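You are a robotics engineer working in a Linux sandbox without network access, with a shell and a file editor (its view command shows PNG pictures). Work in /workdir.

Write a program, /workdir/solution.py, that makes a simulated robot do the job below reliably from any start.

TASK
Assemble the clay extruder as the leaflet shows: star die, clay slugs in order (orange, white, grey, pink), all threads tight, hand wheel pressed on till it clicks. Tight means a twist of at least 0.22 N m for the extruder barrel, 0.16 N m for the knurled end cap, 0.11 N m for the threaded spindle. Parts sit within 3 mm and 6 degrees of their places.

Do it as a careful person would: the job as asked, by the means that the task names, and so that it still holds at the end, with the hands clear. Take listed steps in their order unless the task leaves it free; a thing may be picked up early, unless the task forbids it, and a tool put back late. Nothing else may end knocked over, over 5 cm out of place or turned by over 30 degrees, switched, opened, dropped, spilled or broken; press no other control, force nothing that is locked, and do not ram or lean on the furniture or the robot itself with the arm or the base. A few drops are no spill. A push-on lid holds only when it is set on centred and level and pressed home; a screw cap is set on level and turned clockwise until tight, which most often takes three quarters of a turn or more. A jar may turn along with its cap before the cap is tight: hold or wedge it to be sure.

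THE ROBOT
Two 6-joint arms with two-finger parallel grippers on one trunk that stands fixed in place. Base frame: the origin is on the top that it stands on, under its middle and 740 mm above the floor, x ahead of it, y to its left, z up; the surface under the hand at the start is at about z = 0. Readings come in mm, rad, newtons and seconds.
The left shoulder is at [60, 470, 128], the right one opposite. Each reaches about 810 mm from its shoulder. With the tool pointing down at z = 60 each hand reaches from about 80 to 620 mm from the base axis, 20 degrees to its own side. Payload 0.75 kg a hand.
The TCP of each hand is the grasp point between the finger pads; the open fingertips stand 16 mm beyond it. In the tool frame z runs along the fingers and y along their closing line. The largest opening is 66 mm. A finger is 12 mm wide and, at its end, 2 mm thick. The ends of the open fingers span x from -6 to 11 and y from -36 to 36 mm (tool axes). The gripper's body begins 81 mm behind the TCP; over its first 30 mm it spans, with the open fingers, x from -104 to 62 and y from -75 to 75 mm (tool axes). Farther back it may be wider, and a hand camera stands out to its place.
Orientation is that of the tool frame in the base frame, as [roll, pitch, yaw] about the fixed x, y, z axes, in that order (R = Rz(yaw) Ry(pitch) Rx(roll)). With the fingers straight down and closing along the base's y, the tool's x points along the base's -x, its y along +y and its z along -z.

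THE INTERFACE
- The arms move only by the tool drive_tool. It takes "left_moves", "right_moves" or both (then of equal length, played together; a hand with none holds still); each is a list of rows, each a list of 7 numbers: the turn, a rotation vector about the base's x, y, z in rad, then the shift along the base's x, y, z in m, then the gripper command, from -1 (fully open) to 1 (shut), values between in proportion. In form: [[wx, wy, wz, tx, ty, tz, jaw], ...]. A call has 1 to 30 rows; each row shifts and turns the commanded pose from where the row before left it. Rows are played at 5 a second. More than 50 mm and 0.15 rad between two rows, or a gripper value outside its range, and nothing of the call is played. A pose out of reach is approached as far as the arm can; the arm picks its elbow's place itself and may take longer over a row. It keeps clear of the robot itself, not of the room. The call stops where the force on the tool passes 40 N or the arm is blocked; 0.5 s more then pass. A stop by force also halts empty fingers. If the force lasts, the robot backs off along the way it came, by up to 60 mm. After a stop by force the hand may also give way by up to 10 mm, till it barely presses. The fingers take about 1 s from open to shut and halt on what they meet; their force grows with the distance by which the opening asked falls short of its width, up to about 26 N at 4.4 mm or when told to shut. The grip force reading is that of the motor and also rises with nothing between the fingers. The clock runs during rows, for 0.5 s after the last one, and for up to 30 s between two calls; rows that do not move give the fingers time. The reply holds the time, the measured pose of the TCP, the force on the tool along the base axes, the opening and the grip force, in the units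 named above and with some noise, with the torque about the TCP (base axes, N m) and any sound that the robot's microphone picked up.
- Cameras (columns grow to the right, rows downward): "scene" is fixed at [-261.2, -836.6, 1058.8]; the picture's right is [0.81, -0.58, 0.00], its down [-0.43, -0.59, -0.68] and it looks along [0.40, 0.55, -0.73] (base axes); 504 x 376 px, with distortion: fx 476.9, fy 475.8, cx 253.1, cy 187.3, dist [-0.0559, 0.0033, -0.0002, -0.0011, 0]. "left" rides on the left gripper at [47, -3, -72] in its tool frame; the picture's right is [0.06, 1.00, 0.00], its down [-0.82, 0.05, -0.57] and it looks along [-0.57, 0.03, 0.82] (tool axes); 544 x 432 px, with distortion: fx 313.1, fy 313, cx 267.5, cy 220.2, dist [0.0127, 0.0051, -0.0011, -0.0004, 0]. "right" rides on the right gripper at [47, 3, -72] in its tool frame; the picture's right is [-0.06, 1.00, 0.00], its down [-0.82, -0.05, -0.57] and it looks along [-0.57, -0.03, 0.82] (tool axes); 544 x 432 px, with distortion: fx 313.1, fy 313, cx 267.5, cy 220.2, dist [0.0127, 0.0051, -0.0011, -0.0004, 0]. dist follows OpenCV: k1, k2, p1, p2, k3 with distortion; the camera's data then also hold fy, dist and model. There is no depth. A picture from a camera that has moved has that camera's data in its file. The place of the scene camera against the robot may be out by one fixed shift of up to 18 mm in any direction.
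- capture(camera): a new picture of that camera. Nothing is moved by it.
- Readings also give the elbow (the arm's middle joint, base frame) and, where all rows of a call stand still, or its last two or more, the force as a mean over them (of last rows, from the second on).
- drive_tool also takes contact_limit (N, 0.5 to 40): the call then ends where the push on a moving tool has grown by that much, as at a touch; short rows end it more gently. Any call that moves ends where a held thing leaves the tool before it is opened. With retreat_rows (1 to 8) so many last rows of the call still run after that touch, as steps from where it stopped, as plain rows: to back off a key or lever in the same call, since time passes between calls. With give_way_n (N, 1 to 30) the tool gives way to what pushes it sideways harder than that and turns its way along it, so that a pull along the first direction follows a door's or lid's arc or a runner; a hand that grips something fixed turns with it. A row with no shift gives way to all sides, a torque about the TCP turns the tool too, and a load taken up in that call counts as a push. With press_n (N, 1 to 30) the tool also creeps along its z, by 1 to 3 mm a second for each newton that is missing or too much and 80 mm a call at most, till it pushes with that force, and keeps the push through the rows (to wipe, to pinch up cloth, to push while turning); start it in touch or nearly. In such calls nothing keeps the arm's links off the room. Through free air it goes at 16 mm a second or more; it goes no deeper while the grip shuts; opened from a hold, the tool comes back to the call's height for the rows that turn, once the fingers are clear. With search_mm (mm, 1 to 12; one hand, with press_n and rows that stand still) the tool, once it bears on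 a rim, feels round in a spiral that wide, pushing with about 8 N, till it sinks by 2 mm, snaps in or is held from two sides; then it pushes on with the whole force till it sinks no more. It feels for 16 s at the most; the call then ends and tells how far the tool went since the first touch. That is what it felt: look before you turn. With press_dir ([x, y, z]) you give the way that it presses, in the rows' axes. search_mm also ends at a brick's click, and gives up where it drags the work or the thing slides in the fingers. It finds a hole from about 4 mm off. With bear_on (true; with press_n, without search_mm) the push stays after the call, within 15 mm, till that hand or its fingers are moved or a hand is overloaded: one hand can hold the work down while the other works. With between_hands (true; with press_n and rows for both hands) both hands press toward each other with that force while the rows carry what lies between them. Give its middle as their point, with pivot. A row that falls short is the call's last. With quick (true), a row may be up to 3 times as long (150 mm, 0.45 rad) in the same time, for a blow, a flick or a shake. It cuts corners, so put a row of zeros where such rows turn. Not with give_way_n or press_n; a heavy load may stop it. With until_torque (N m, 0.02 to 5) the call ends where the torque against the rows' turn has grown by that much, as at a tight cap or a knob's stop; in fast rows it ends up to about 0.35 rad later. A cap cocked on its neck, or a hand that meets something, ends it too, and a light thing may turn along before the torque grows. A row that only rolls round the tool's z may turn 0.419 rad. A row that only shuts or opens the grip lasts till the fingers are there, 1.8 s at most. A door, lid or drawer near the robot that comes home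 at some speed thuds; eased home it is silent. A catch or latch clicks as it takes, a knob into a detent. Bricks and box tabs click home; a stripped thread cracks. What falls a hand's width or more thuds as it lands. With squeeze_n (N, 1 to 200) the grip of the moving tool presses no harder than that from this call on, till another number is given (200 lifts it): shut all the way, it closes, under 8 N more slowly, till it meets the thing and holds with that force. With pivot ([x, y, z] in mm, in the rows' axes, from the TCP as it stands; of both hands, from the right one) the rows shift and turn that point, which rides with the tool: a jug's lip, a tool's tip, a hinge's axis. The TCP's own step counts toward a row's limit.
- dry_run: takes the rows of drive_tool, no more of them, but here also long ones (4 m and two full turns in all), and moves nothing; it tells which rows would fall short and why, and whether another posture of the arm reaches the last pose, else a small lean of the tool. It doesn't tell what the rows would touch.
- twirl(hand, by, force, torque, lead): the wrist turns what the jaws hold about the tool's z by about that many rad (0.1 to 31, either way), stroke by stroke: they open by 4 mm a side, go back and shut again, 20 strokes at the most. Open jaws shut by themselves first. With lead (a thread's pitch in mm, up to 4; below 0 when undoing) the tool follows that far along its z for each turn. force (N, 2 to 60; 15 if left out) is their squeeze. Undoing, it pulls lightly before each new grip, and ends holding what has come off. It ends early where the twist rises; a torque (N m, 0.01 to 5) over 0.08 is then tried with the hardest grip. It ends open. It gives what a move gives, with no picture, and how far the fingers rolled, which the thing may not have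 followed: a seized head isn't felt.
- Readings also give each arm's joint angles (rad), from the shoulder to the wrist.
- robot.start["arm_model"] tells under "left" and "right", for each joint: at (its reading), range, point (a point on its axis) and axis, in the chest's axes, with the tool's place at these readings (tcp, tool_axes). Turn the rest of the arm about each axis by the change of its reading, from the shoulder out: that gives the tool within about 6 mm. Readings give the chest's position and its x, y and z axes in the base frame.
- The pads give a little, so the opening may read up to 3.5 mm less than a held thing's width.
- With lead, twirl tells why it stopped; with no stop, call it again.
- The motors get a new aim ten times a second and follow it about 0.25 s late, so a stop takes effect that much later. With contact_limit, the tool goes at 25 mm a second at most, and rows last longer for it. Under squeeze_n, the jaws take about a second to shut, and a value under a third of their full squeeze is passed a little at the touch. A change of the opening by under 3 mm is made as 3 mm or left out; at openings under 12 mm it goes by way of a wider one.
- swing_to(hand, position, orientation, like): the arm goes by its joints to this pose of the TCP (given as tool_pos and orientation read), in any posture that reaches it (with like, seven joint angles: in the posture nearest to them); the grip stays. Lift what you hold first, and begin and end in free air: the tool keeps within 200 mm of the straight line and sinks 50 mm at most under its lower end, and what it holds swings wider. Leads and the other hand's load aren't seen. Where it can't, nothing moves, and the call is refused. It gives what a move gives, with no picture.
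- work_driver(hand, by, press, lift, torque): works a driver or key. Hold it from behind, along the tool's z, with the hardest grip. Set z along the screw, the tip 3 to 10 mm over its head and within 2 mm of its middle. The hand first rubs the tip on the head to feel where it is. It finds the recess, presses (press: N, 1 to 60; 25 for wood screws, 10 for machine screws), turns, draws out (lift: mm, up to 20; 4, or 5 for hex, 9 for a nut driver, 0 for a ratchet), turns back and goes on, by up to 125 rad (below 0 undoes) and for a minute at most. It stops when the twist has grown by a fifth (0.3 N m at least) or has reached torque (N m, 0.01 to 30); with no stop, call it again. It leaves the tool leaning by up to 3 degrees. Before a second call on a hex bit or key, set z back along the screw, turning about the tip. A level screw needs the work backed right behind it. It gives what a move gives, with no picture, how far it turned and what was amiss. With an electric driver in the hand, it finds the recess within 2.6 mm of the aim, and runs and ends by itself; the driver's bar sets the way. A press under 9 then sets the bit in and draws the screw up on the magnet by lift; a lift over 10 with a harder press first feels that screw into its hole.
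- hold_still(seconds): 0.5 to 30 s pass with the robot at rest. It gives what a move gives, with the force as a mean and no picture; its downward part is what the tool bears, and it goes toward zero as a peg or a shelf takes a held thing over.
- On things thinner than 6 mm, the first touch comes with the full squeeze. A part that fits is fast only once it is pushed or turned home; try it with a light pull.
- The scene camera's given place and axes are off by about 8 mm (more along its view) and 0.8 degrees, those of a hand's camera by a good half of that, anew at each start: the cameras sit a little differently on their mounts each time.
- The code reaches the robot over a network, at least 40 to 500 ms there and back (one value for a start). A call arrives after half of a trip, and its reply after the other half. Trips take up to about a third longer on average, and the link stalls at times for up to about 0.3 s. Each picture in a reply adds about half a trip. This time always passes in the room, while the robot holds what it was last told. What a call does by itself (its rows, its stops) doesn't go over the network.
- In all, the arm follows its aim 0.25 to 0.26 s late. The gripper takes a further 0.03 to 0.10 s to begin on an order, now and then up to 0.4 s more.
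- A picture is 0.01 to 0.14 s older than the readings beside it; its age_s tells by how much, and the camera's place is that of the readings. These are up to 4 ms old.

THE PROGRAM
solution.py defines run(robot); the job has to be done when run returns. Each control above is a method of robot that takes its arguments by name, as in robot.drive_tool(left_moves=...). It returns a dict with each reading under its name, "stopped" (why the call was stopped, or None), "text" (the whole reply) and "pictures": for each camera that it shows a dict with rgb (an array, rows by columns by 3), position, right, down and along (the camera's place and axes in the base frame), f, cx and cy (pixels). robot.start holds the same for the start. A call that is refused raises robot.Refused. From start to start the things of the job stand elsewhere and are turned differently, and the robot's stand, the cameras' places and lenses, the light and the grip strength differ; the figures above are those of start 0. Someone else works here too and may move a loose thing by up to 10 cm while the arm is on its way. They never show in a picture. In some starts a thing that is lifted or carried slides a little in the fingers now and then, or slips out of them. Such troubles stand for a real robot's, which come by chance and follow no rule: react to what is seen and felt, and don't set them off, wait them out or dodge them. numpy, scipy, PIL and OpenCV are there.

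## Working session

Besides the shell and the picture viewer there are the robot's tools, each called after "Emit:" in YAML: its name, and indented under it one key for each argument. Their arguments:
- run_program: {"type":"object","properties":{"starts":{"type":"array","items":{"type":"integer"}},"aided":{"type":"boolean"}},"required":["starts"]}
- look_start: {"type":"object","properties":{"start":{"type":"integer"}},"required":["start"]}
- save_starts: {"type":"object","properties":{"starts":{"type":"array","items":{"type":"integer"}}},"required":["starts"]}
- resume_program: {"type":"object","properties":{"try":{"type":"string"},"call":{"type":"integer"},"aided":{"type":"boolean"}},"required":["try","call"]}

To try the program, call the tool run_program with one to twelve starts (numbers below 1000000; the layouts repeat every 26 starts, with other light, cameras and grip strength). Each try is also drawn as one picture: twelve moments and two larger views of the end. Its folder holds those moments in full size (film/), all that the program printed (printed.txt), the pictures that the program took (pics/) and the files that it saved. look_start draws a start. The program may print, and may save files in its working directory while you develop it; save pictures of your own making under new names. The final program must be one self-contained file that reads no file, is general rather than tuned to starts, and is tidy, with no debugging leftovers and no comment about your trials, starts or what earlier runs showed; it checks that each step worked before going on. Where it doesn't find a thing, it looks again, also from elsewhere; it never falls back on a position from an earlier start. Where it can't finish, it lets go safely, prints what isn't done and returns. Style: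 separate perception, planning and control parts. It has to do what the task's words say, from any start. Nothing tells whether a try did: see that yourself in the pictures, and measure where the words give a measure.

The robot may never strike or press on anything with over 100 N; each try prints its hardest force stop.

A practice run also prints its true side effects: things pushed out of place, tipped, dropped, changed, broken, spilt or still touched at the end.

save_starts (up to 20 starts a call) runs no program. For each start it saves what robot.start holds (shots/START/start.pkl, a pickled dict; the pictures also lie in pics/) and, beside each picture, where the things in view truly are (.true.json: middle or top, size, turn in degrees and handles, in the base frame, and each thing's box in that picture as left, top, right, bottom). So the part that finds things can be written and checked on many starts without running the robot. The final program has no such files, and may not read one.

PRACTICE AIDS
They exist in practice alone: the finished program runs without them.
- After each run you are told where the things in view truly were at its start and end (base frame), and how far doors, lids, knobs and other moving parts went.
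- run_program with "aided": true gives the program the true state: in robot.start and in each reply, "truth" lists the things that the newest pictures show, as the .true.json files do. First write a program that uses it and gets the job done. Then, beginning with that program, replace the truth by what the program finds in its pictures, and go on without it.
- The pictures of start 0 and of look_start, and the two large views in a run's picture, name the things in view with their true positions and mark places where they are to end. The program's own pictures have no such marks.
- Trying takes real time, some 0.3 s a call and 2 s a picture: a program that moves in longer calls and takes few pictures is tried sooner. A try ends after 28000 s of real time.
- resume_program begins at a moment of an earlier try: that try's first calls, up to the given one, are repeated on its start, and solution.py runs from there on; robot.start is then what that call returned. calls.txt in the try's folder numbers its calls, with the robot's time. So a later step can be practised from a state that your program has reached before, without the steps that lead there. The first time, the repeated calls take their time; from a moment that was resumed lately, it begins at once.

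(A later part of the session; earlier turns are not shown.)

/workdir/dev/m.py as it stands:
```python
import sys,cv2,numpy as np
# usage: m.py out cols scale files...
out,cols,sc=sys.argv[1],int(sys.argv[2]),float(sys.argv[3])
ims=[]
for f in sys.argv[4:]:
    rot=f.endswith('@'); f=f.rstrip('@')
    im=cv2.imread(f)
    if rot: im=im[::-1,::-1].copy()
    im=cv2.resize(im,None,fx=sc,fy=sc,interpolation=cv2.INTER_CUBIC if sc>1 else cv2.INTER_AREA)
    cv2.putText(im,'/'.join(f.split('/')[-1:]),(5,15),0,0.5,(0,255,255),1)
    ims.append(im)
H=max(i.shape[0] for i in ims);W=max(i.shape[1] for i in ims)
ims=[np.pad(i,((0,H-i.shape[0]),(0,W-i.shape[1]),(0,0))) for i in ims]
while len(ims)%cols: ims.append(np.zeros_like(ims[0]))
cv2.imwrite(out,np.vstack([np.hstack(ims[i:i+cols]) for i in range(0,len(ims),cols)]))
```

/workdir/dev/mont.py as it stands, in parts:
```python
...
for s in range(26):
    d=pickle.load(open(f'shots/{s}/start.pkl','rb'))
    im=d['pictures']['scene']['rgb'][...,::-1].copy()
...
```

Emit:
run_program:
  starts: [0]
  aided: true

```text
start 0: the program ran to its end; ended at 98 s after 110 calls; force stops 0; side effects: none; picture: runs/004_start0/film.png
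truly, at the start (base frame, mm): cast extruder stand middle [300.0, -148.0, 31.0], turned -98.0 degrees; six-sided die holder middle [240.0, 126.0, 27.0], turned -90.0 degrees; star die middle [141.0, 134.0, 9.0], turned 88.0 degrees; orange clay slug middle [144.0, -110.0, 13.0], turned -38.0 degrees; white clay slug middle [195.0, -402.0, 17.0], turned 18.0 degrees; grey clay slug middle [99.0, -22.0, 8.0], turned -73.0 degrees; pink clay slug middle [458.0, -50.0, 17.0], turned -152.0 degrees; extruder piston middle [281.0, -404.0, 18.0], turned 66.0 degrees; extruder barrel middle [342.0, 75.0, 26.0], turned 73.0 degrees; knurled end cap middle [436.0, -115.0, 21.0], turned -55.0 degrees; threaded spindle middle [397.0, -413.0, 20.0], turned -68.0 degrees; hand wheel middle [396.0, 279.0, 19.0], turned -14.0 degrees; extruder ware board middle [320.0, -35.0, 5.0], turned -90.0 degrees; spindle block middle [389.0, -305.0, 32.0], turned -90.0 degrees; clay extruder leaflet middle [594.0, -50.0, 133.0], turned -90.0 degrees; sealed red paint pot middle [616.0, -477.0, 31.0], turned -78.0 degrees
truly, at the end (base frame, mm): cast extruder stand middle [300.0, -148.0, 31.0], turned -98.0 degrees; six-sided die holder middle [240.0, 126.0, 27.0], turned -90.0 degrees; star die middle [141.0, 134.0, 9.0], turned 88.0 degrees; orange clay slug middle [144.0, -110.0, 13.0], turned -38.0 degrees; white clay slug middle [195.0, -402.0, 17.0], turned 18.0 degrees; grey clay slug middle [99.0, -22.0, 8.0], turned -73.0 degrees; pink clay slug middle [458.0, -50.0, 17.0], turned -152.0 degrees; extruder piston middle [281.0, -404.0, 18.0], turned 66.0 degrees; extruder barrel middle [342.0, 75.0, 26.0], turned 73.0 degrees; knurled end cap middle [436.0, -115.0, 21.0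], turned -55.0 degrees; threaded spindle middle [397.0, -413.0, 20.0], turned -68.0 degrees; hand wheel middle [396.0, 279.0, 19.0], turned -14.0 degrees; spindle block middle [389.0, -305.0, 32.0], turned -90.0 degrees; extruder ware board middle [320.0, -35.0, 5.0], turned -90.0 degrees; square die middle [241.0, 291.0, 14.0], turned -90.0 degrees; sealed green paint pot middle [641.0, -397.0, 31.0], turned -78.0 degrees
1 [250. 109. 150.] [246.6 107.8 149.7] [1.6, -2.2, 0.8]
1 [250.  110.5 150. ] [246.1 109.3 150.3] [1.2, -3.3, 0.2]
1 [250. 112. 150.] [246.5 110.4 150. ] [0.7, -2.5, 0.5]
1 [250.  110.5 150. ] [246.6 110.4 150. ] [0.8, -1.6, 0.7]
1 [250. 109. 150.] [246.7 110.4 150.1] [-0.3, -1.8, -0.5]
1 [250.  107.5 150. ] [246.6 110.6 150.2] [-0.3, 0.8, -1.7]
1 [250. 106. 150.] [246.7 110.  151.7] [-0.5, 3.1, -1.5]
1 [250.  104.5 150. ] [247.4 109.2 153.4] [-1.6, 2.7, 0.5]
1 [250. 103. 150.] [247.9 108.  153.9] [-0.6, 2.6, -0.4]
1 [250.  101.5 150. ] [248.7 106.8 154.2] [-0.5, 2.2, -1.5]
1 [250. 100. 150.] [248.8 105.9 153.3] [-1.4, 2.6, -1.1]
1 [250.   98.5 150. ] [249.2 104.3 152.8] [-0.5, 2.3, -1.0]
1 [250.  97. 150.] [249.1 102.4 153.1] [-0.7, 2.2, -1.3]
1 [250.   95.5 150. ] [249.  100.8 152.9] [-1.2, 3.3, -0.1]
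1 [250.  94. 150.] [248.5  99.  152.9] [-0.8, 2.1, -0.5]
1 [250.   95.5 150. ] [248.5  98.7 152.9] [-1.0, 0.5, -0.3]
1 [250.  97. 150.] [248.5  98.7 152.9] [-0.2, -0.8, 0.1]
1 [250.   98.5 150. ] [248.4  98.7 152.9] [1.1, -2.2, 0.0]
1 [250. 100. 150.] [248.  100.1 150. ] [1.9, -2.3, 0.8]
2 [250.  100.  151.5] [247.4 101.1 149.8] [0.9, -1.5, -0.5]
2 [250. 100. 153.] [247.1 101.6 149.9] [0.5, -0.7, -0.8]
2 [250.  100.  154.5] [246.8 102.5 150.1] [-0.1, 0.4, -1.1]
2 [250. 100. 156.] [246.6 102.9 151.1] [0.3, 0.2, -0.9]
2 [250.  100.  157.5] [246.5 102.8 152.7] [-0.2, -0.7, -0.8]
2 [250. 100. 159.] [246.4 103.3 153.5] [-0.7, -0.4, -1.9]
2 [250.  100.  160.5] [246.9 102.3 155.7] [-0.2, 0.6, -1.0]
2 [250. 100. 162.] [246.8 102.5 156.2] [-0.9, 0.1, -2.0]
2 [250.  100.  160.5] [247.  102.2 156.7] [0.5, -1.2, -1.7]
2 [250. 100. 159.] [247.7 101.3 157.1] [0.3, -2.2, -0.2]
2 [250.  100.  157.5] [247.9 100.6 157.1] [0.8, -3.0, 0.1]
2 [250. 100. 156.] [248.4  99.7 157.1] [1.4, -2.3, 0.7]
2 [250.  100.  154.5] [248.5  99.7 156.5] [0.9, -2.7, -0.1]
2 [250. 100. 153.] [248.6  99.3 156. ] [-0.2, -1.8, 0.6]
2 [250.  100.  151.5] [248.5  99.5 154.9] [0.9, -2.5, 1.0]
2 [250. 100. 150.] [248.5  99.7 153.2] [0.3, -2.0, 0.8]
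2 [250.  100.  148.5] [248.5  99.9 151.9] [0.2, -2.7, 1.8]
2 [250. 100. 147.] [248.4 100.  150.9] [0.2, -1.0, 0.8]
2 [250.  100.  145.5] [248.2 100.7 148.6] [1.7, -2.5, 1.2]
2 [250. 100. 144.] [248.4 100.3 148.3] [1.0, -1.4, 0.7]
2 [250.  100.  145.5] [248.3 100.7 148.1] [0.1, -0.1, 0.2]
2 [250. 100. 147.] [247.9 101.4 148.1] [-0.2, -0.2, 0.4]
2 [250.  100.  148.5] [247.3 102.6 148.2] [-0.4, 0.3, -0.9]
2 [250. 100. 150.] [246.8 103.  148.4] [-0.7, 0.6, -1.3]
```

```bash
cd /workdir; ls runs/004_start0 runs/004_start0/pics; head -48 runs/004_start0/printed.txt; P=runs/004_start0/pics; F=($(ls $P/*.png | tail -n +4)); python3 dev/m.py out/a.png 2 1.6 ${F[0]}@ ${F[1]}@ ${F[3]}@ ${F[4]}@;  python3 dev/m.py out/b.png 2 1.6 ${F[5]}@ ${F[6]}@ ${F[7]}@ ${F[8]}@; python3 dev/m.py out/c.png 3 1.2 ${F[9]}@ ${F[10]}@ ${F[11]}@ ${F[12]}@ ${F[13]}@ ${F[14]}@
```

```text
runs/004_start0:
calls.txt
film
film.png
log.pkl
pics
printed.txt
solution.py

runs/004_start0/pics:
000_left.json
000_left.png
000_right.json
000_right.png
000_scene.json
000_scene.png
003_right.json
003_right.png
006_right.json
006_right.png
008_right.json
008_right.png
010_right.json
010_right.png
012_right.json
012_right.png
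017_right.json
017_right.png
020_right.json
020_right.png
023_right.json
023_right.png
027_right.json
027_right.png
030_left.json
030_left.png
033_left.json
033_left.png
035_left.json
035_left.png
038_left.json
038_left.png
040_left.json
040_left.png
043_left.json
043_left.png
/workdir/runs/004_start0 True 2
left [330 250 230] err [-0.9 -1.5  4.5] [-0.1  0.2  0.1] F [1.6, -1.9, 1.5] w 66.0 2.0 []
right [ 420 -170  230] err [-2.9 -3.  -2.3] [-0.6  0.6  0.3] F [-1.7, -1.9, -0.9] w 66.0 4.2 []
right [ 440 -130  200] err [-2.3 -4.3 -4.1] [-0.9  0.4  0.1] F [-2.4, -2.3, -1.5] w 66.0 5.2 []
right [ 400 -130  130] err [-3.8 -1.5 -1.3] [-0.8 -0.5  0.2] F [-3.3, -2.5, -0.4] w 66.0 6.7 []
right [ 300 -148  130] err [ 2.   0.3 -3.3] [-1.1 -0.2  0.3] F [1.8, 2.8, 0.4] w 66.0 8.2 []
right [ 300 -148   80] err [ 0.9 -0.9  4.6] [-0.1 -0.8  0.2] F [1.2, 0.9, 1.6] w 66.0 9.3 []
right [ 300 -148  130] err [-1.2 -4.2 -8.3] [-1.6  0.2  0.1] F [-0.7, -0.7, -2.2] w 66.0 10.4 []
right [ 397 -413  130] err [-5.6 -1.  -0.1] [0.  0.  0.1] F [-1.8, -0.6, -0.2] w 66.0 13.0 []
right [ 397 -413   60] err [-1.6 -0.3  5.3] [ 0.1 -0.7  0.2] F [0.8, -0.3, 1.1] w 66.0 14.2 []
right [ 281 -404   55] err [-0.1 -0.3  3.1] [ 0.1 -0.3  0.1] F [1.5, 0.9, 0.1] w 66.0 15.7 []
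right [ 281 -404  100] err [-5.3 -1.4 -0.2] [-0.1  0.3  0. ] F [-0.5, -1.2, -1.8] w 66.0 16.7 []
right [ 389 -305  100] err [-6.2 -3.2  1. ] [-0.1 -0.2  0.1] F [-2.0, -1.6, 0.7] w 66.0 18.3 []
right [ 436 -115  100] err [-3.1 -5.  -3. ] [-0.6 -0.1  0.3] F [-2.4, -3.0, -0.4] w 66.0 20.4 []
right [ 436 -115   60] err [-0.1 -2.1  3.2] [-0.2 -0.6  0.2] F [0.4, 1.3, 1.5] w 66.0 21.4 []
right [ 300 -300  150] err [-0.2  0.4  2.1] [-0.3 -0.5  0.2] F [1.6, 2.0, 0.3] w 66.0 23.9 []
left [396 279  60] err [-3.4 -0.8  8.8] [-0.7 -0.5 -0. ] F [0.2, -0.5, 1.4] w 66.0 25.9 []
left [342  75  75] err [-3.7  7.   1.8] [-0.2  0.6  0.1] F [-2.7, 1.8, -0.5] w 66.0 28.3 []
left [342  75  75] err [-4.9  4.1  2. ] [0.4 2.2 0.6] F [-1.9, 1.2, 0.1] w 66.0 31.8 []
left [240 126  75] err [0.1 2.3 1.4] [0.3 0.1 0.1] F [1.6, -2.4, 0.5] w 66.0 35.6 []
left [200 126  75] err [-4.2  4.8  4.5] [ 0.3 -0.7  0.6] F [-1.8, 2.5, -0.5] w 66.0 37.2 []
left [141 134  75] err [-1.6  2.3  3.2] [-0.2 -0.1  0. ] F [0.9, -2.7, -0.5] w 66.0 38.9 []
left [141 134  45] err [-1.2  2.3 10.4] [-0.8 -0.6  0.1] F [0.7, 0.2, 1.5] w 66.0 39.9 []
left [250. 100. 150.] err [-5.6  4.5  3.7] [-0.  -0.3  0.1] F [-0.6, 2.4, -0.8] w 66.0 41.8 []
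0 [251.5 100.  150. ] [246.  103.6 154. ] [-1.3, 2.5, 0.1]
0 [253. 100. 150.] [246.8 103.8 153.4] [-3.0, 3.2, -2.0]
0 [254.5 100.  150. ] [248.8 102.7 153.8] [-1.7, 3.2, -0.6]
0 [256. 100. 150.] [250.2 102.9 154. ] [-2.4, 3.6, -1.3]
0 [257.5 100.  150. ] [252.3 102.9 153.1] [-2.1, 2.4, -1.4]
0 [259. 100. 150.] [254.1 103.2 152.9] [-1.0, 3.1, -0.5]
0 [260.5 100.  150. ] [255.6 103.4 153.8] [-2.1, 3.3, -1.1]
0 [262. 100. 150.] [256.5 103.3 153.5] [-2.7, 2.4, 0.1]
0 [260.5 100.  150. ] [256.6 103.2 153.6] [-0.9, 0.9, -0.3]
0 [259. 100. 150.] [256.6 103.2 153.6] [-0.6, 0.3, -1.1]
0 [257.5 100.  150. ] [256.6 103.2 153.6] [-0.1, 0.5, -0.3]
0 [256. 100. 150.] [256.6 103.1 153.6] [-0.1, -0.2, 0.8]
0 [254.5 100.  150. ] [255.9 102.3 153.4] [0.9, -0.9, 0.0]
0 [253. 100. 150.] [254.2 101.5 153.5] [1.2, -1.5, 0.9]
0 [251.5 100.  150. ] [253.4 101.4 153.1] [1.4, -1.4, 0.8]
0 [250. 100. 150.] [251.9 101.5 151.1] [1.8, -1.7, 1.4]
0 [248.5 100.  150. ] [249.7 101.1 151. ] [2.2, -2.7, 0.2]
0 [247. 100. 150.] [248.8 101.1 150.5] [1.8, -2.8, 0.8]
0 [245.5 100.  150. ] [247.3 101.1 149.7] [2.1, -3.1, 1.3]
0 [244. 100. 150.] [245.9 101.1 149. ] [1.8, -2.6, 0.2]
0 [245.5 100.  150. ] [245.8 101.1 149. ] [1.3, -1.1, 0.0]
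0 [247. 100. 150.] [245.7 101.1 149.1] [0.9, -0.4, -1.4]
0 [248.5 100.  150. ] [245.7 101.1 149.2] [-0.1, -0.2, -0.5]
0 [250. 100. 150.] [246.  101.4 149.3] [0.0, 0.3, -0.9]
```

View /workdir/out/a.png

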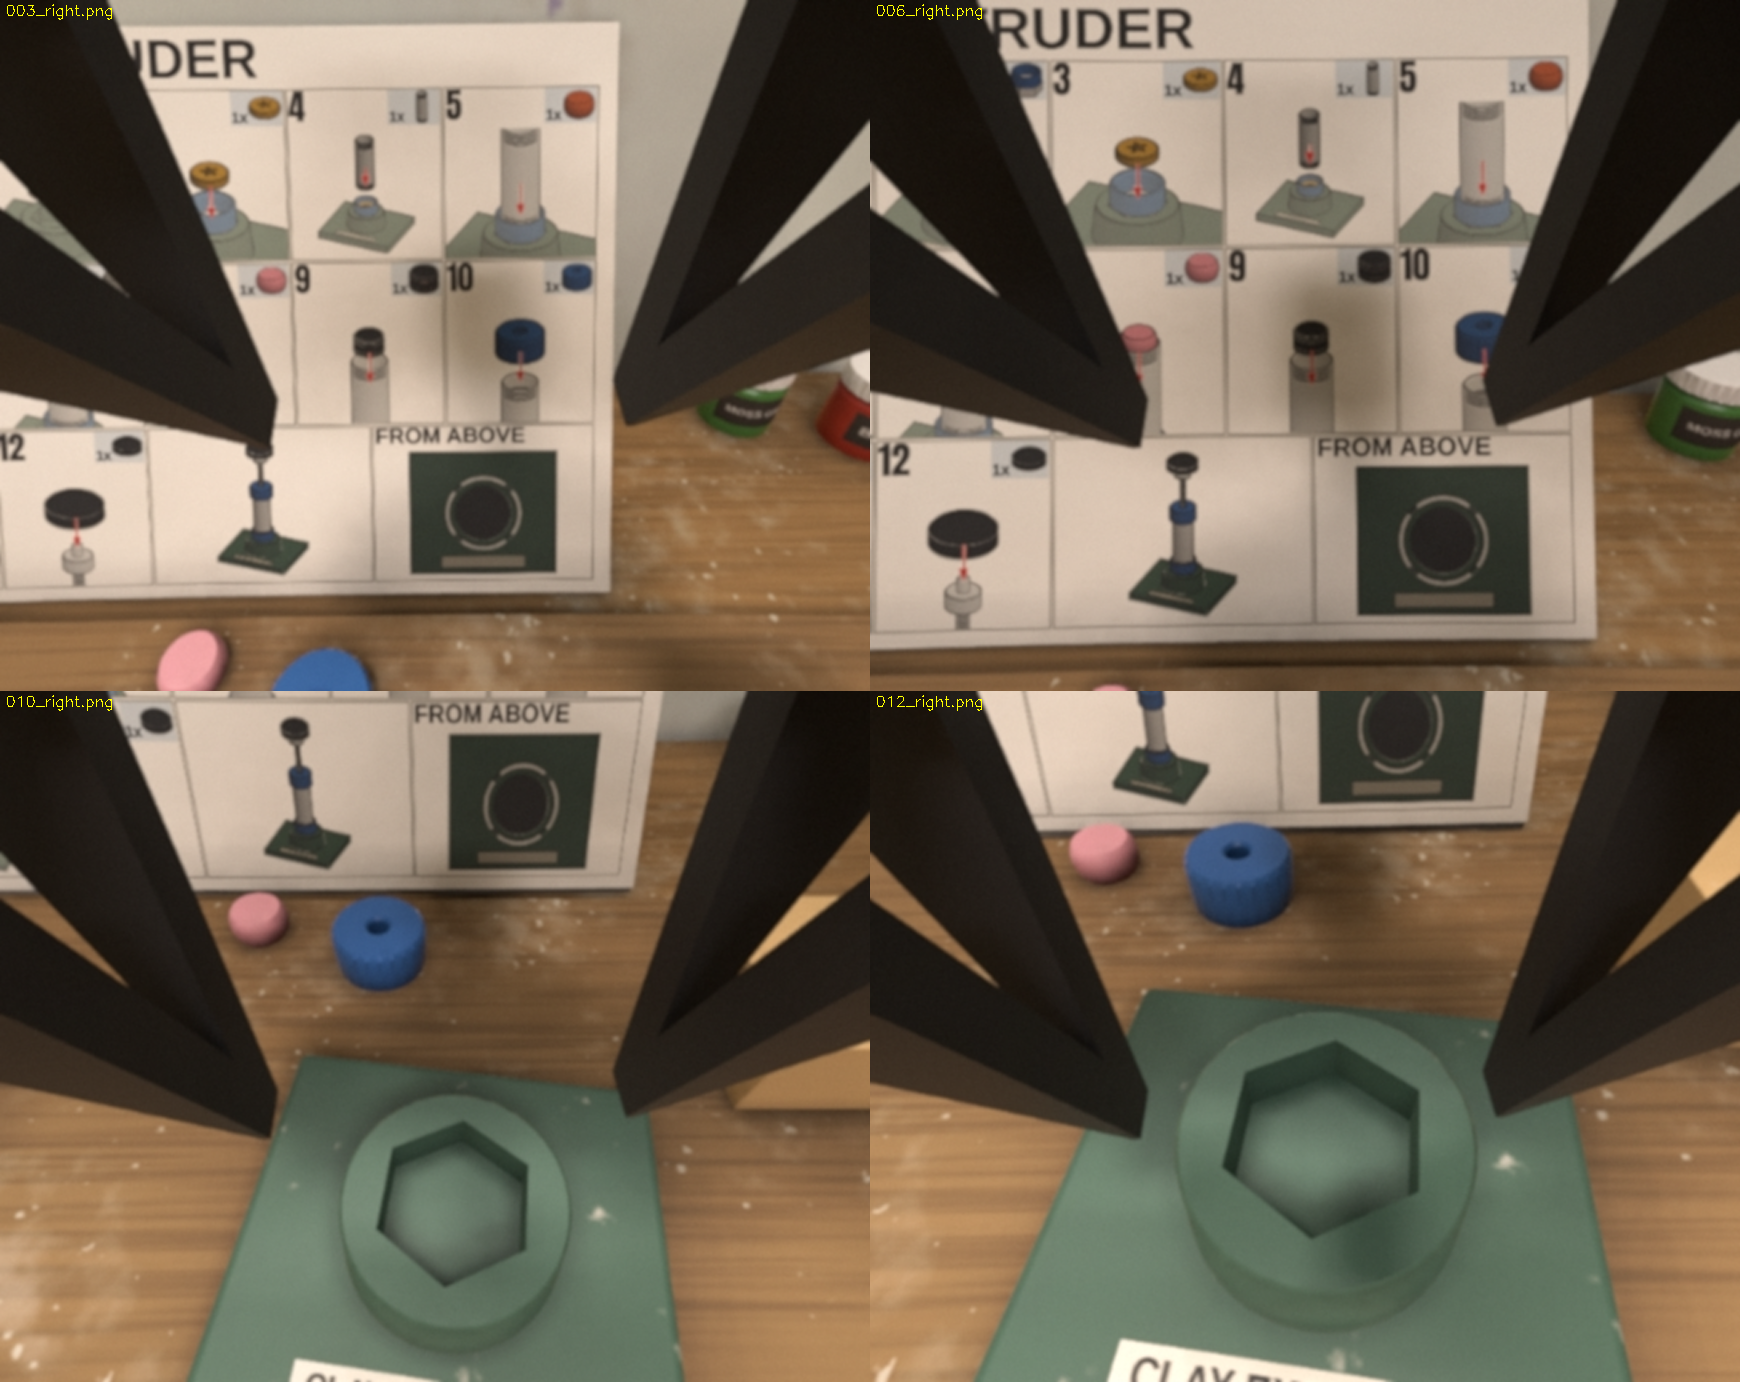

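View /workdir/out/b.png

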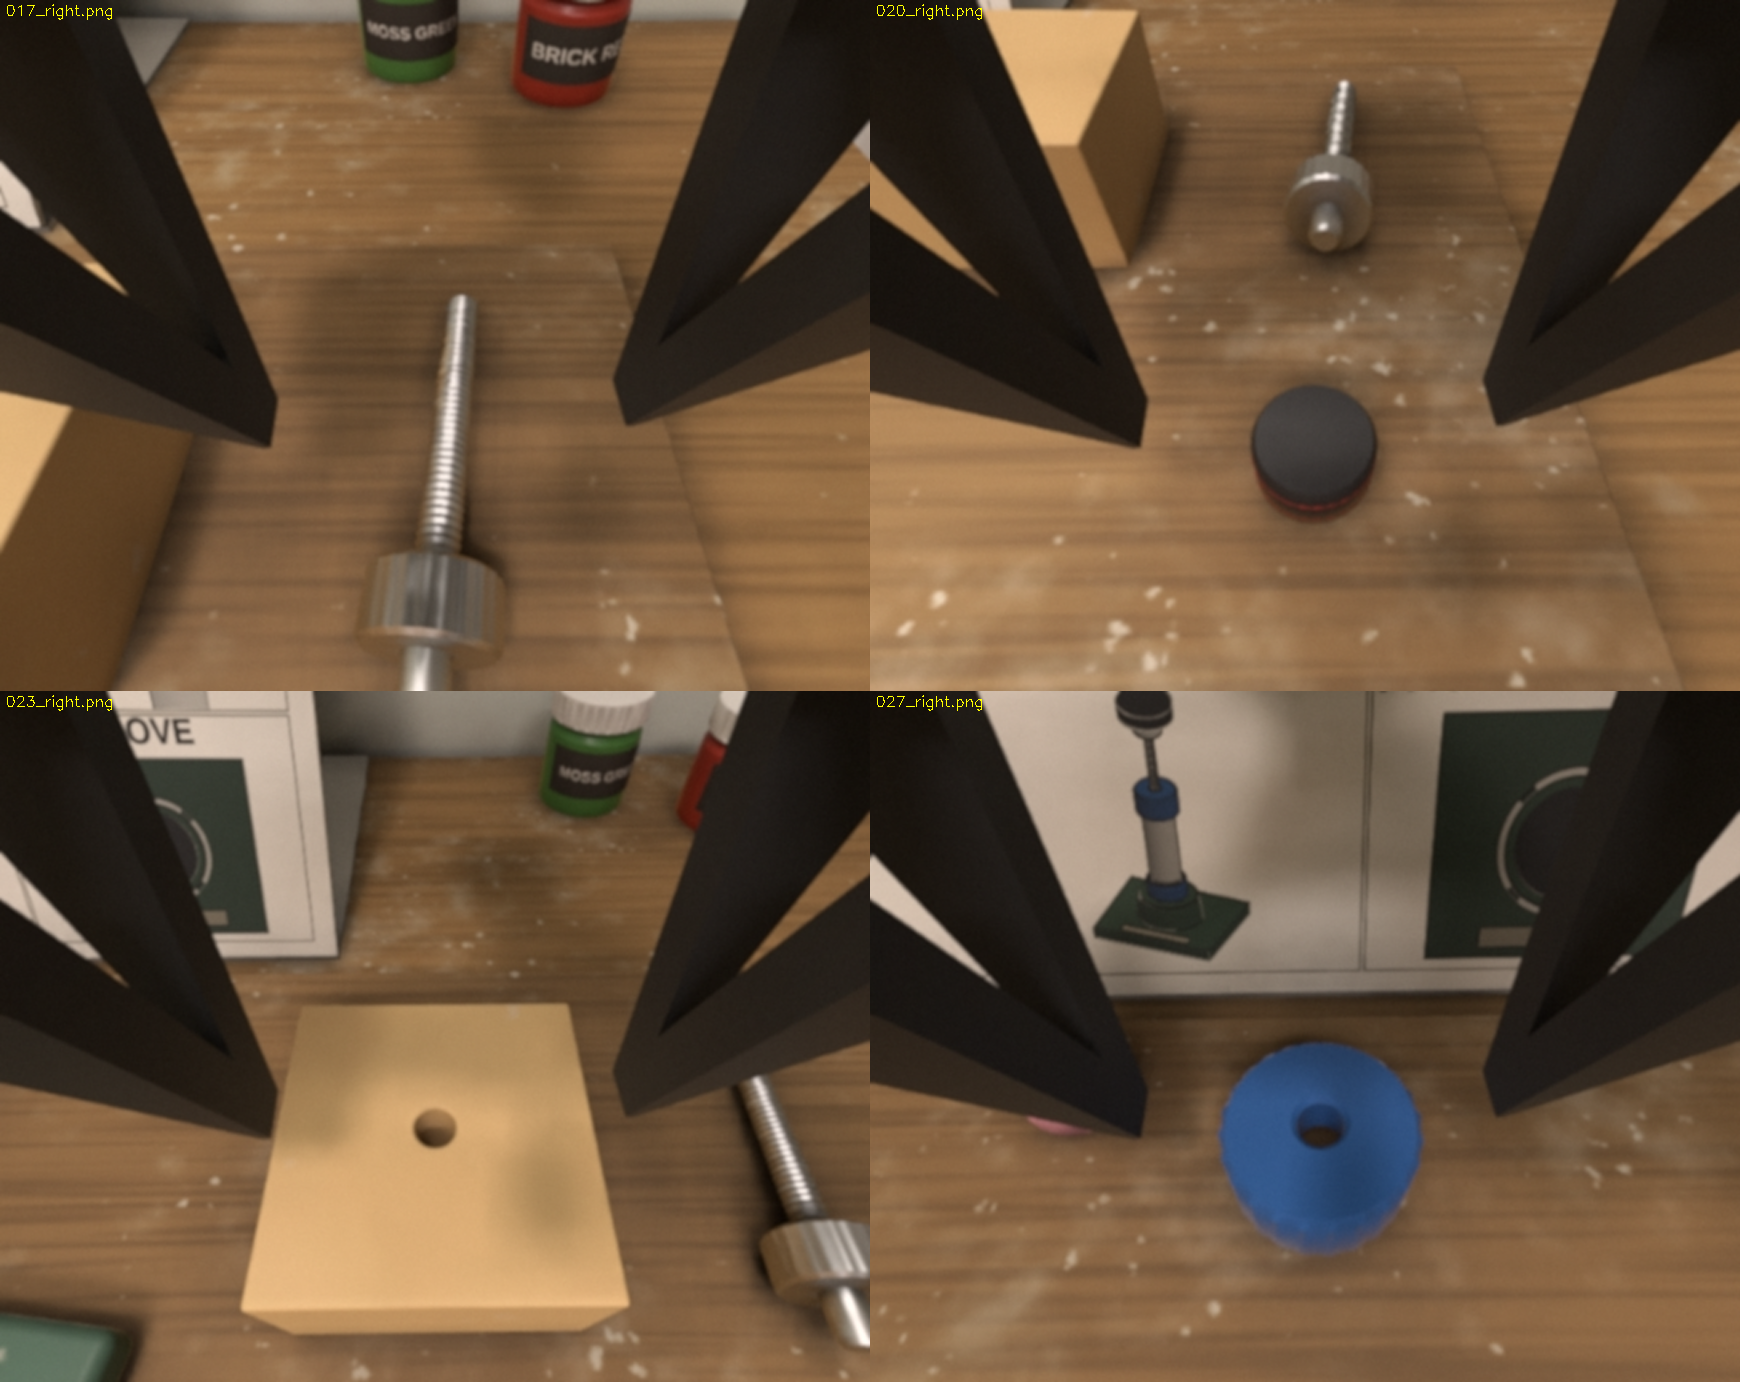

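View /workdir/out/c.png

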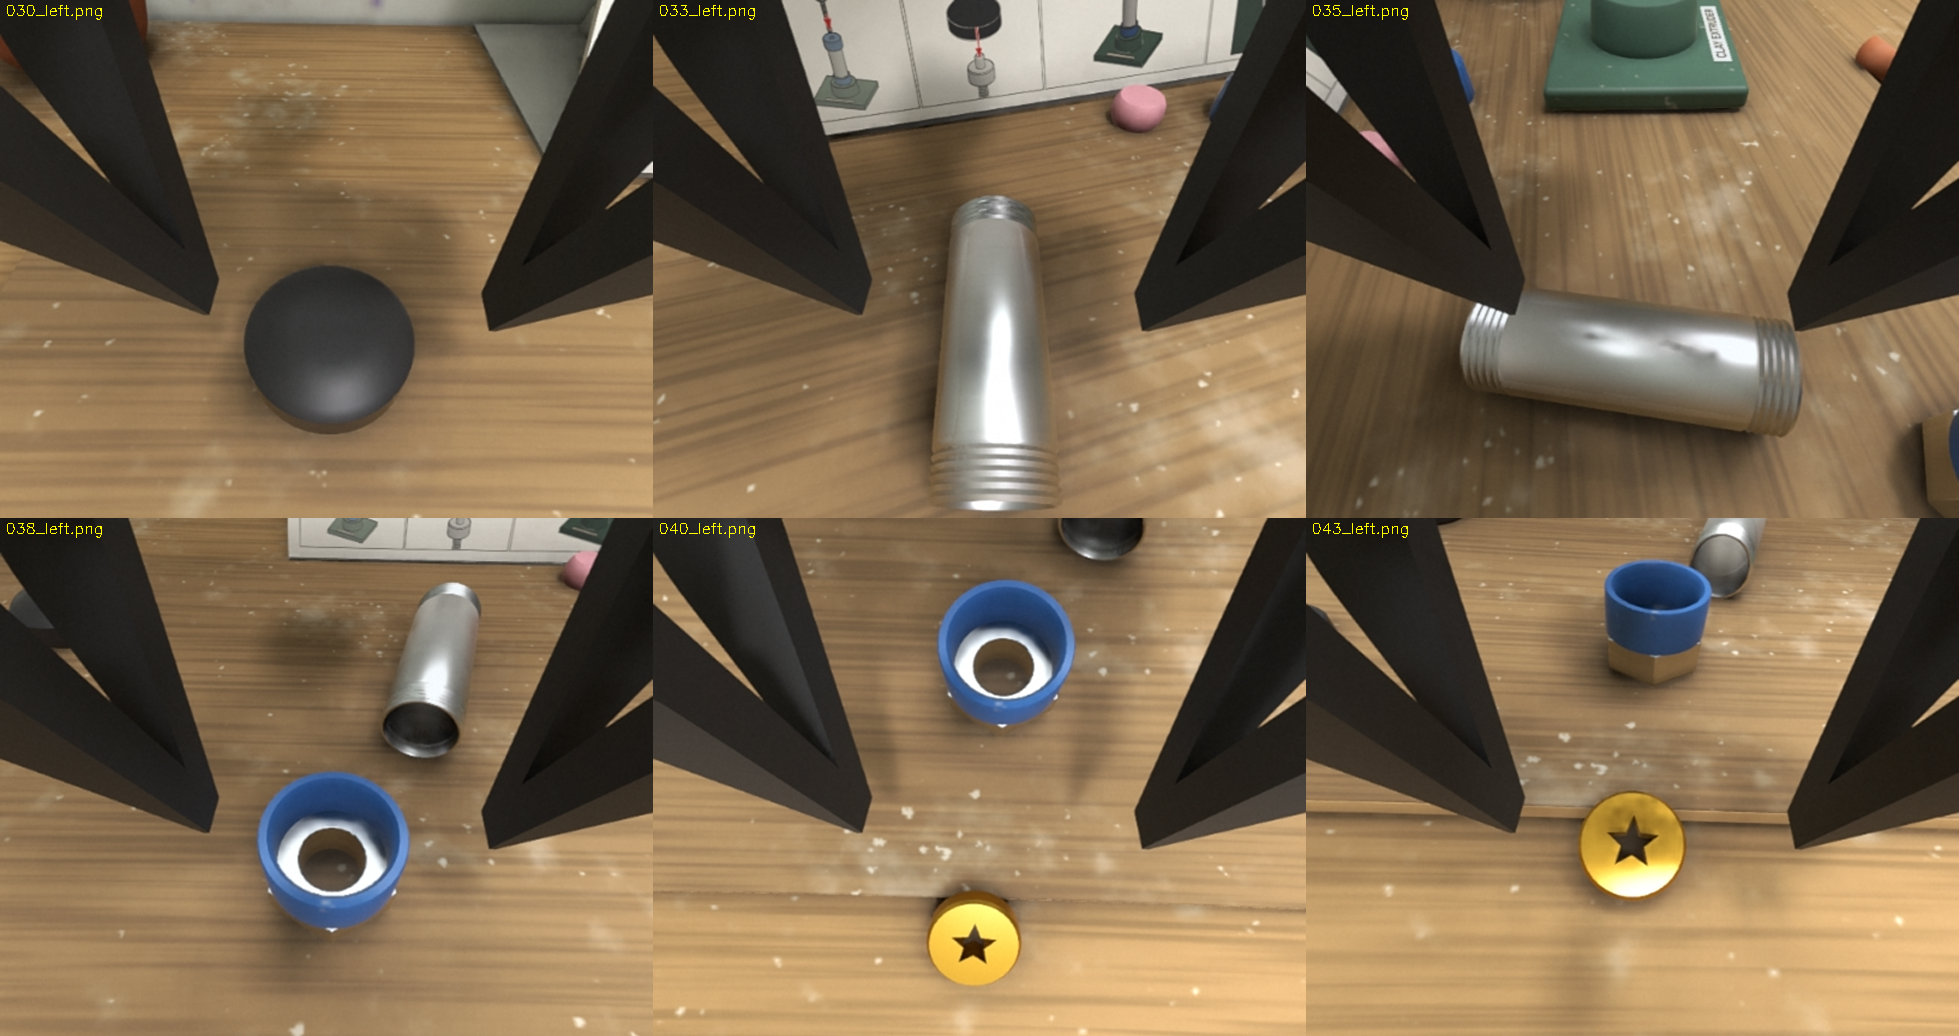

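```bash
cd /workdir; cat > dev/kin.py <<'E'
import numpy as np
from scipy.spatial.transform import Rotation as Rot
def rx(a): c,s=np.cos(a),np.sin(a); return np.array([[1,0,0],[0,c,-s],[0,s,c]])
def ry(a): c,s=np.cos(a),np.sin(a); return np.array([[c,0,s],[0,1,0],[-s,0,c]])
def rz(a): c,s=np.cos(a),np.sin(a); return np.array([[c,-s,0],[s,c,0],[0,0,1]])
class Kin:
    def __init__(s,side,z=128.0):
        s.m=1 if side=='right' else -1
        s.sh=np.array([60,-470*s.m,z])
    def frames(s,q):
        m=s.m
        R1=rz(m*q[0]); R2=R1@ry(q[1]); el=s.sh+R2@[60,0,300]
        R3=R2@ry(q[2]); wr=el+R3@[0,0,300]; R4=R3@rz(m*q[3]); R5=R4@ry(q[4]); R6=R5@rz(m*q[5])
        tcp=wr+R6[:,2]*200
        pts=[s.sh,s.sh,el,wr,wr,wr]; ax=[m*R1[:,2],R2[:,1],R3[:,1],m*R4[:,2],R5[:,1],m*R6[:,2]]
        return tcp,R6,pts,ax
    def fk(s,q): return s.frames(q)[:2]
    def jac(s,q):
        tcp,R,pts,ax=s.frames(q)
        return np.array([np.r_[np.cross(a,tcp-p),a] for p,a in zip(pts,ax)]).T
    def ik(s,p,R,q):
        q=np.array(q,float)
        for i in range(30):
            p0,R0=s.fk(q); e=np.r_[p-p0,Rot.from_matrix(R@R0.T).as_rotvec()]
            d=np.linalg.solve(s.jac(q),e); n=np.abs(d).max()
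            q+=d*min(1,0.3/max(n,1e-9))
            if n<1e-7: break
        return q
def q6(r,h): return np.delete(np.array(r[h+'_joint angles']),2)
E
cat > dev/t1.py <<'E'
import sys; sys.path.insert(0,'dev')
from kin import *
import pickle
np.set_printoptions(precision=2,suppress=True,linewidth=200)
st,log=pickle.load(open('runs/004_start0/log.pkl','rb'))
for e in log[:45]:
    if e[0]!='drive': continue
    h=e[1]; r=e[4]; k=Kin(h); q=q6(r,h); p,R=k.fk(q)
    Rm=Rot.from_euler('xyz',r[h+'_orientation']).as_matrix()
    print(h,q,np.array(r[h+'_tool_pos'])-p,np.degrees(Rot.from_matrix(Rm@R.T).as_rotvec()), r['chest position'])
for e in log:
    if e[0]=='cap':
        c=e[2]['pictures'][e[1]]; r=e[3]; h=e[1]
        Rm=Rot.from_euler('xyz',r[h+'_orientation']).as_matrix()
        print(h,Rm.T@(c['position']-r[h+'_tool_pos']),np.round(Rm.T@c['right'],4).tolist(),np.round(Rm.T@c['along'],4).tolist(),c['age_s'], e[2].keys())
print(e[4].keys()); print(log[2][2]['truth'] if 'truth' in log[2][2] else None)
E
python3 dev/t1.py | cut -c1-600
```

```text
left [ 0.69 -0.04  1.59  0.    1.59  0.69] [-0.38 -0.12  0.44] [-0.08 -0.09 -0.02] [-0.0, -0.0, 128.2]
right [ 0.8   0.2   1.36 -0.25  1.36  0.82] [-0.03 -0.33  0.34] [-0.03  0.    0.01] [-0.0, -0.0, 128.2]
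right [ 0.85  0.31  1.32 -0.35  1.25  0.92] [-0.02 -0.55  0.82] [-0.01 -0.14 -0.05] [-0.0, -0.0, 128.2]
right [ 0.8   0.44  1.29 -0.02  1.42  0.79] [-0.02 -0.41  0.22] [-0.   -0.01 -0.05] [-0.0, -0.0, 128.2]
right [ 0.93  0.2   1.66 -0.01  1.3   0.93] [-0.05 -0.44  0.56] [-0.05 -0.07 -0.02] [-0.0, -0.0, 128.2]
right [ 0.93  0.23  1.76 -0.01  1.15  0.94] [-0.12 -0.5   0.14] [ 0.04  0.01 -0.07] [-0.0, -0.0, 128.2]
right [ 0.93  0.19  1.68 -0.01  1.29  0.94] [ 0.05 -0.49 -0.12] [-0.05  0.05 -0.08] [-0.0, -0.0, 128.2]
right [ 0.17 -0.02  1.93  0.    1.23  0.17] [-0.28 -0.25  0.24] [ 0.04 -0.08 -0.02] [-0.0, -0.0, 128.2]
right [0.17 0.08 2.05 0.   1.   0.16] [-0.48 -0.26  0.41] [-0.03  0.02 -0.02] [-0.0, -0.0, 128.2]
right [ 0.29 -0.24  2.44  0.    0.94  0.29] [-0.45  0.13  0.27] [ 0.    0.02 -0.02] [-0.0, -0.0, 128.2]
right [ 0.29 -0.34  2.36  0.    1.12  0.29] [-0.11 -0.04  0.05] [-0.   -0.01 -0.02] [-0.0, -0.0, 128.2]
right [ 0.47  0.09  1.9  -0.    1.16  0.46] [-0.53 -0.2   0.71] [ 0.03 -0.07 -0.09] [-0.0, -0.0, 128.2]
right [ 0.76  0.59  1.14 -0.01  1.42  0.75] [-0.12  0.03  0.65] [ 0.06 -0.08  0.01] [-0.0, -0.0, 128.2]
right [ 0.76  0.62  1.2  -0.01  1.32  0.76] [-0.01  0.15  0.26] [-0.02 -0.1   0.02] [-0.0, -0.0, 128.2]
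right [ 0.62 -0.18  2.03 -0.01  1.29  0.62] [-0.13  0.15  0.3 ] [ 0.09 -0.15  0.06] [-0.0, -0.0, 128.2]
left [0.52 0.2  1.87 0.01 1.07 0.52] [-0.44  0.3   0.1 ] [-0.06 -0.06 -0.06] [-0.0, -0.0, 128.2]
left [0.94 0.48 1.4  0.01 1.27 0.64] [-0.64 -0.56  1.21] [-0.03 -0.08 -0.01] [-0.0, -0.0, 128.2]
left [ 0.94  0.51  1.35  0.03  1.31 -0.8 ] [0.07 0.2  0.78] [-0.19 -0.05  0.09] [-0.0, -0.0, 128.2]
left [1.09 0.2  1.83 0.   1.11 1.09] [0.02 0.18 0.31] [ 0.05 -0.03  0.03] [-0.0, -0.0, 128.2]
left [0.97 0.31 1.76 0.42 1.4  0.84] [-0.22  0.18  0.37] [ 0.06 -0.02  0.02] [-0.0, -0.0, 128.2]
left [1.34 0.07 2.01 0.   1.06 1.34] [-0.14  0.3   0.43] [-0.01 -0.07  0.03] [-0.0, -0.0, 128.2]
left [ 1.34  0.1   2.05 -0.01  0.97  1.34] [0.1  0.44 0.41] [ 0.07 -0.03  0.08] [-0.0, -0.0, 128.2]
left [ 1.11  0.19  1.58 -0.    1.37  1.11] [0.63 0.6  0.39] [-0.03 -0.09  0.12] [-0.0, -0.0, 128.2]
left [ 1.1   0.19  1.57 -0.    1.38  1.1 ] [0.1  0.27 0.5 ] [-0.12 -0.15  0.06] [-0.0, -0.0, 128.2]
left [ 1.1   0.2   1.57 -0.    1.38  1.1 ] [-0.08  0.58 -0.28] [ 0.04 -0.01 -0.  ] [-0.0, -0.0, 128.2]
left [ 1.1   0.2   1.56 -0.    1.38  1.1 ] [0.12 0.3  0.54] [-0.12 -0.03  0.06] [-0.0, -0.0, 128.2]
left [ 1.09  0.2   1.56 -0.    1.38  1.09] [-0.08 -0.01  0.85] [-0.12 -0.03 -0.  ] [-0.0, -0.0, 128.2]
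left [ 1.09  0.21  1.55 -0.    1.38  1.09] [0.4  0.42 0.43] [-0.01 -0.03  0.06] [-0.0, -0.0, 128.2]
left [ 1.09  0.21  1.55 -0.    1.38  1.09] [-0.03  0.5   0.59] [-0.01 -0.03  0.01] [-0.0, -0.0, 128.2]
left [ 1.08  0.21  1.55 -0.    1.38  1.08] [-0.2   0.3   0.32] [ 0.04 -0.01  0.01] [-0.0, -0.0, 128.2]
right [ 48.58   3.05 -70.43] [-0.0614, 0.9981, 0.001] [-0.5764, -0.0363, 0.8164] 0.13 dict_keys(['stopped', 'text', 'taken', 'truth', 'pictures'])
right [ 48.69   2.99 -70.36] [-0.0594, 0.9982, -0.0004] [-0.574, -0.0337, 0.8182] 0.139 dict_keys(['stopped', 'text', 'taken', 'truth', 'pictures'])
right [ 48.56   2.82 -70.08] [-0.0598, 0.9982, 0.0011] [-0.5716, -0.0351, 0.8197] 0.112 dict_keys(['stopped', 'text', 'taken', 'truth', 'pictures'])
right [ 48.4    2.5  -70.26] [-0.0605, 0.9982, -0.0004] [-0.5731, -0.0343, 0.8188] 0.129 dict_keys(['stopped', 'text', 'taken', 'truth', 'pictures'])
right [ 48.42   2.67 -69.89] [-0.0597, 0.9982, 0.0011] [-0.574, -0.0353, 0.8181] 0.114 dict_keys(['stopped', 'text', 'taken', 'truth', 'pictures'])
right [ 48.66   2.89 -69.88] [-0.0596, 0.9982, -0.0002] [-0.5745, -0.0341, 0.8178] 0.11 dict_keys(['stopped', 'text', 'taken', 'truth', 'pictures'])
right [ 48.85   2.49 -69.84] [-0.06, 0.9981, 0.0001] [-0.5741, -0.0346, 0.818] 0.136 dict_keys(['stopped', 'text', 'taken', 'truth', 'pictures'])
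right [ 47.68   3.06 -70.35] [-0.0588, 0.9983, 0.0011] [-0.5736, -0.0347, 0.8184] 0.118 dict_keys(['stopped', 'text', 'taken', 'truth', 'pictures'])
right [ 48.42   2.62 -70.45] [-0.0583, 0.9983, -0.0005] [-0.5737, -0.0331, 0.8183] 0.124 dict_keys(['stopped', 'text', 'taken', 'truth', 'pictures'])
left [ 46.96  -5.22 -71.07] [0.0612, 0.9981, -0.0004] [-0.5728, 0.0355, 0.8189] 0.132 dict_keys(['stopped', 'text', 'taken', 'truth', 'pictures'])
left [ 46.36  -4.1  -71.36] [0.0596, 0.9982, 0.0017] [-0.5742, 0.033, 0.818] 0.125 dict_keys(['stopped', 'text', 'taken', 'truth', 'pictures'])
left [ 45.74  -1.8  -71.54] [0.0587, 0.9983, 0.0005] [-0.573, 0.0331, 0.8189] 0.12 dict_keys(['stopped', 'text', 'taken', 'truth', 'pictures'])
left [ 46.95  -4.53 -71.03] [0.0606, 0.9982, 0.0003] [-0.5739, 0.0345, 0.8183] 0.126 dict_keys(['stopped', 'text', 'taken', 'truth', 'pictures'])
left [ 47.12  -5.02 -71.86] [0.0604, 0.9981, 0.0026] [-0.5726, 0.0326, 0.8192] 0.112 dict_keys(['stopped', 'text', 'taken', 'truth', 'pictures'])
left [ 47.    -4.59 -71.02] [0.0604, 0.9981, 0.0009] [-0.5735, 0.0338, 0.8185] 0.137 dict_keys(['stopped', 'text', 'taken', 'truth', 'pictures'])
dict_keys(['stopped', 'text', 'time_s', 'left_tool_pos', 'left_orientation', 'left_force', 'left_moment', 'left_gripper_width', 'left_grasp_force', 'left_joint angles', 'left_elbow', 'right_tool_pos', 'right_orientation', 'right_force', 'right_moment', 'right_gripper_width', 'right_grasp_force', 'right_joint angles', 'right_elbow', "left joints allow a turn about the tool's z of", 'chest position', 'chest axes', 'truth'])
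[{'name': 'cast extruder stand', 'centre': [300.0, -148.0, 31.0], 'size': [140.0, 120.0, 44.0], 'yaw': -98.0, 'tilt': 0, 'foot_top_z': [9.0, 53.0]}, {'name': 'six-sided die holder', 'centre': [240.0, 126.0, 27.0], 'size': [44.0, 46.0, 35.0], 'yaw': -90.0, 'tilt': 0, 'foot_top_z': [9.0, 44.0]}, {'name': 'star die', 'centre': [141.0, 134.0, 9.0], 'size': [34.0, 34.0, 9.0], 'yaw': 88.0, 'tilt': 18, 'foot_top_z': [0.0, 19.0]}, {'name': 'orange clay slug', 'centre': [144.0, -110.0, 13.0], 'size': [27.0, 27.0, 16.0], 'yaw': -38.0, 'tilt': 27, 'foot_top_z': [-3.0, 28.0]}, {'name': 'white clay slug', 
```

```bash
cd /workdir; cat > dev/t2.py <<'E'
import sys; sys.path.insert(0,'dev')
from kin import *
import pickle,cv2
np.set_printoptions(precision=2,suppress=True,linewidth=200)
ims={'left':[], 'right':[]}
for s in range(26):
    r=pickle.load(open(f'shots/{s}/start.pkl','rb'))
    out=[]
    for h in ('left','right'):
        c=r['pictures'][h]
        Rm=Rot.from_euler('xyz',r[h+'_orientation']).as_matrix()
        Rc=np.array([c['right'],c['down'],c['along']]).T
        out+=[Rm.T@(c['position']-r[h+'_tool_pos']),Rot.from_matrix(Rm.T@Rc).as_euler('xyz',degrees=True),c['f'],c['cx'],c['cy'],c['dist'][0]]
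        im=c['rgb'][::-1,::-1,::-1].copy(); cv2.putText(im,f'{s}{h}',(230,20),0,0.7,(0,255,255),2); ims[h].append(im)
    if s<8: print(s,*out)
g=ims['left'][:8]+ims['right'][:8]
cv2.imwrite('out/a.png',cv2.resize(np.vstack([np.hstack(g[i:i+4]) for i in range(0,16,4)]),None,fx=.8,fy=.8,interpolation=cv2.INTER_AREA))
E
python3 dev/t2.py
```

```text
0 [ 46.86  -4.8  -71.56] [-35.04  -0.01  86.56] 313.1 267.5 220.2 0.0127 [ 48.25   2.89 -70.41] [-35.     0.01  93.39] 313.1 267.5 220.2 0.0127
1 [ 48.88  -3.06 -71.28] [-35.08   0.02  86.55] 313.1 267.5 220.2 0.0127 [ 47.41   3.43 -70.61] [-35.06   0.03  93.48] 313.1 267.5 220.2 0.0127
2 [ 48.45  -4.29 -71.36] [-35.09   0.08  86.58] 313.1 267.5 220.2 0.0127 [ 47.83   3.1  -70.59] [-35.08   0.05  93.37] 313.1 267.5 220.2 0.0127
3 [ 47.37  -4.5  -71.55] [-35.04  -0.06  86.47] 313.1 267.5 220.2 0.0127 [ 48.11   2.86 -70.8 ] [-35.1    0.03  93.33] 313.1 267.5 220.2 0.0127
4 [ 48.32  -4.75 -71.34] [-35.12  -0.01  86.49] 313.1 267.5 220.2 0.0127 [ 48.32   3.18 -70.38] [-35.14   0.    93.36] 313.1 267.5 220.2 0.0127
5 [ 45.97  -2.84 -71.53] [-35.19  -0.    86.51] 313.1 267.5 220.2 0.0127 [ 47.43   2.3  -70.47] [-35.17  -0.05  93.47] 313.1 267.5 220.2 0.0127
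6 [ 46.5   -1.23 -71.38] [-35.02   0.    86.57] 313.1 267.5 220.2 0.0127 [ 46.92   2.32 -70.39] [-35.1   -0.01  93.39] 313.1 267.5 220.2 0.0127
7 [ 47.18  -4.13 -71.74] [-35.03   0.01  86.47] 313.1 267.5 220.2 0.0127 [ 47.83   3.17 -70.59] [-35.    -0.01  93.43] 313.1 267.5 220.2 0.0127
```

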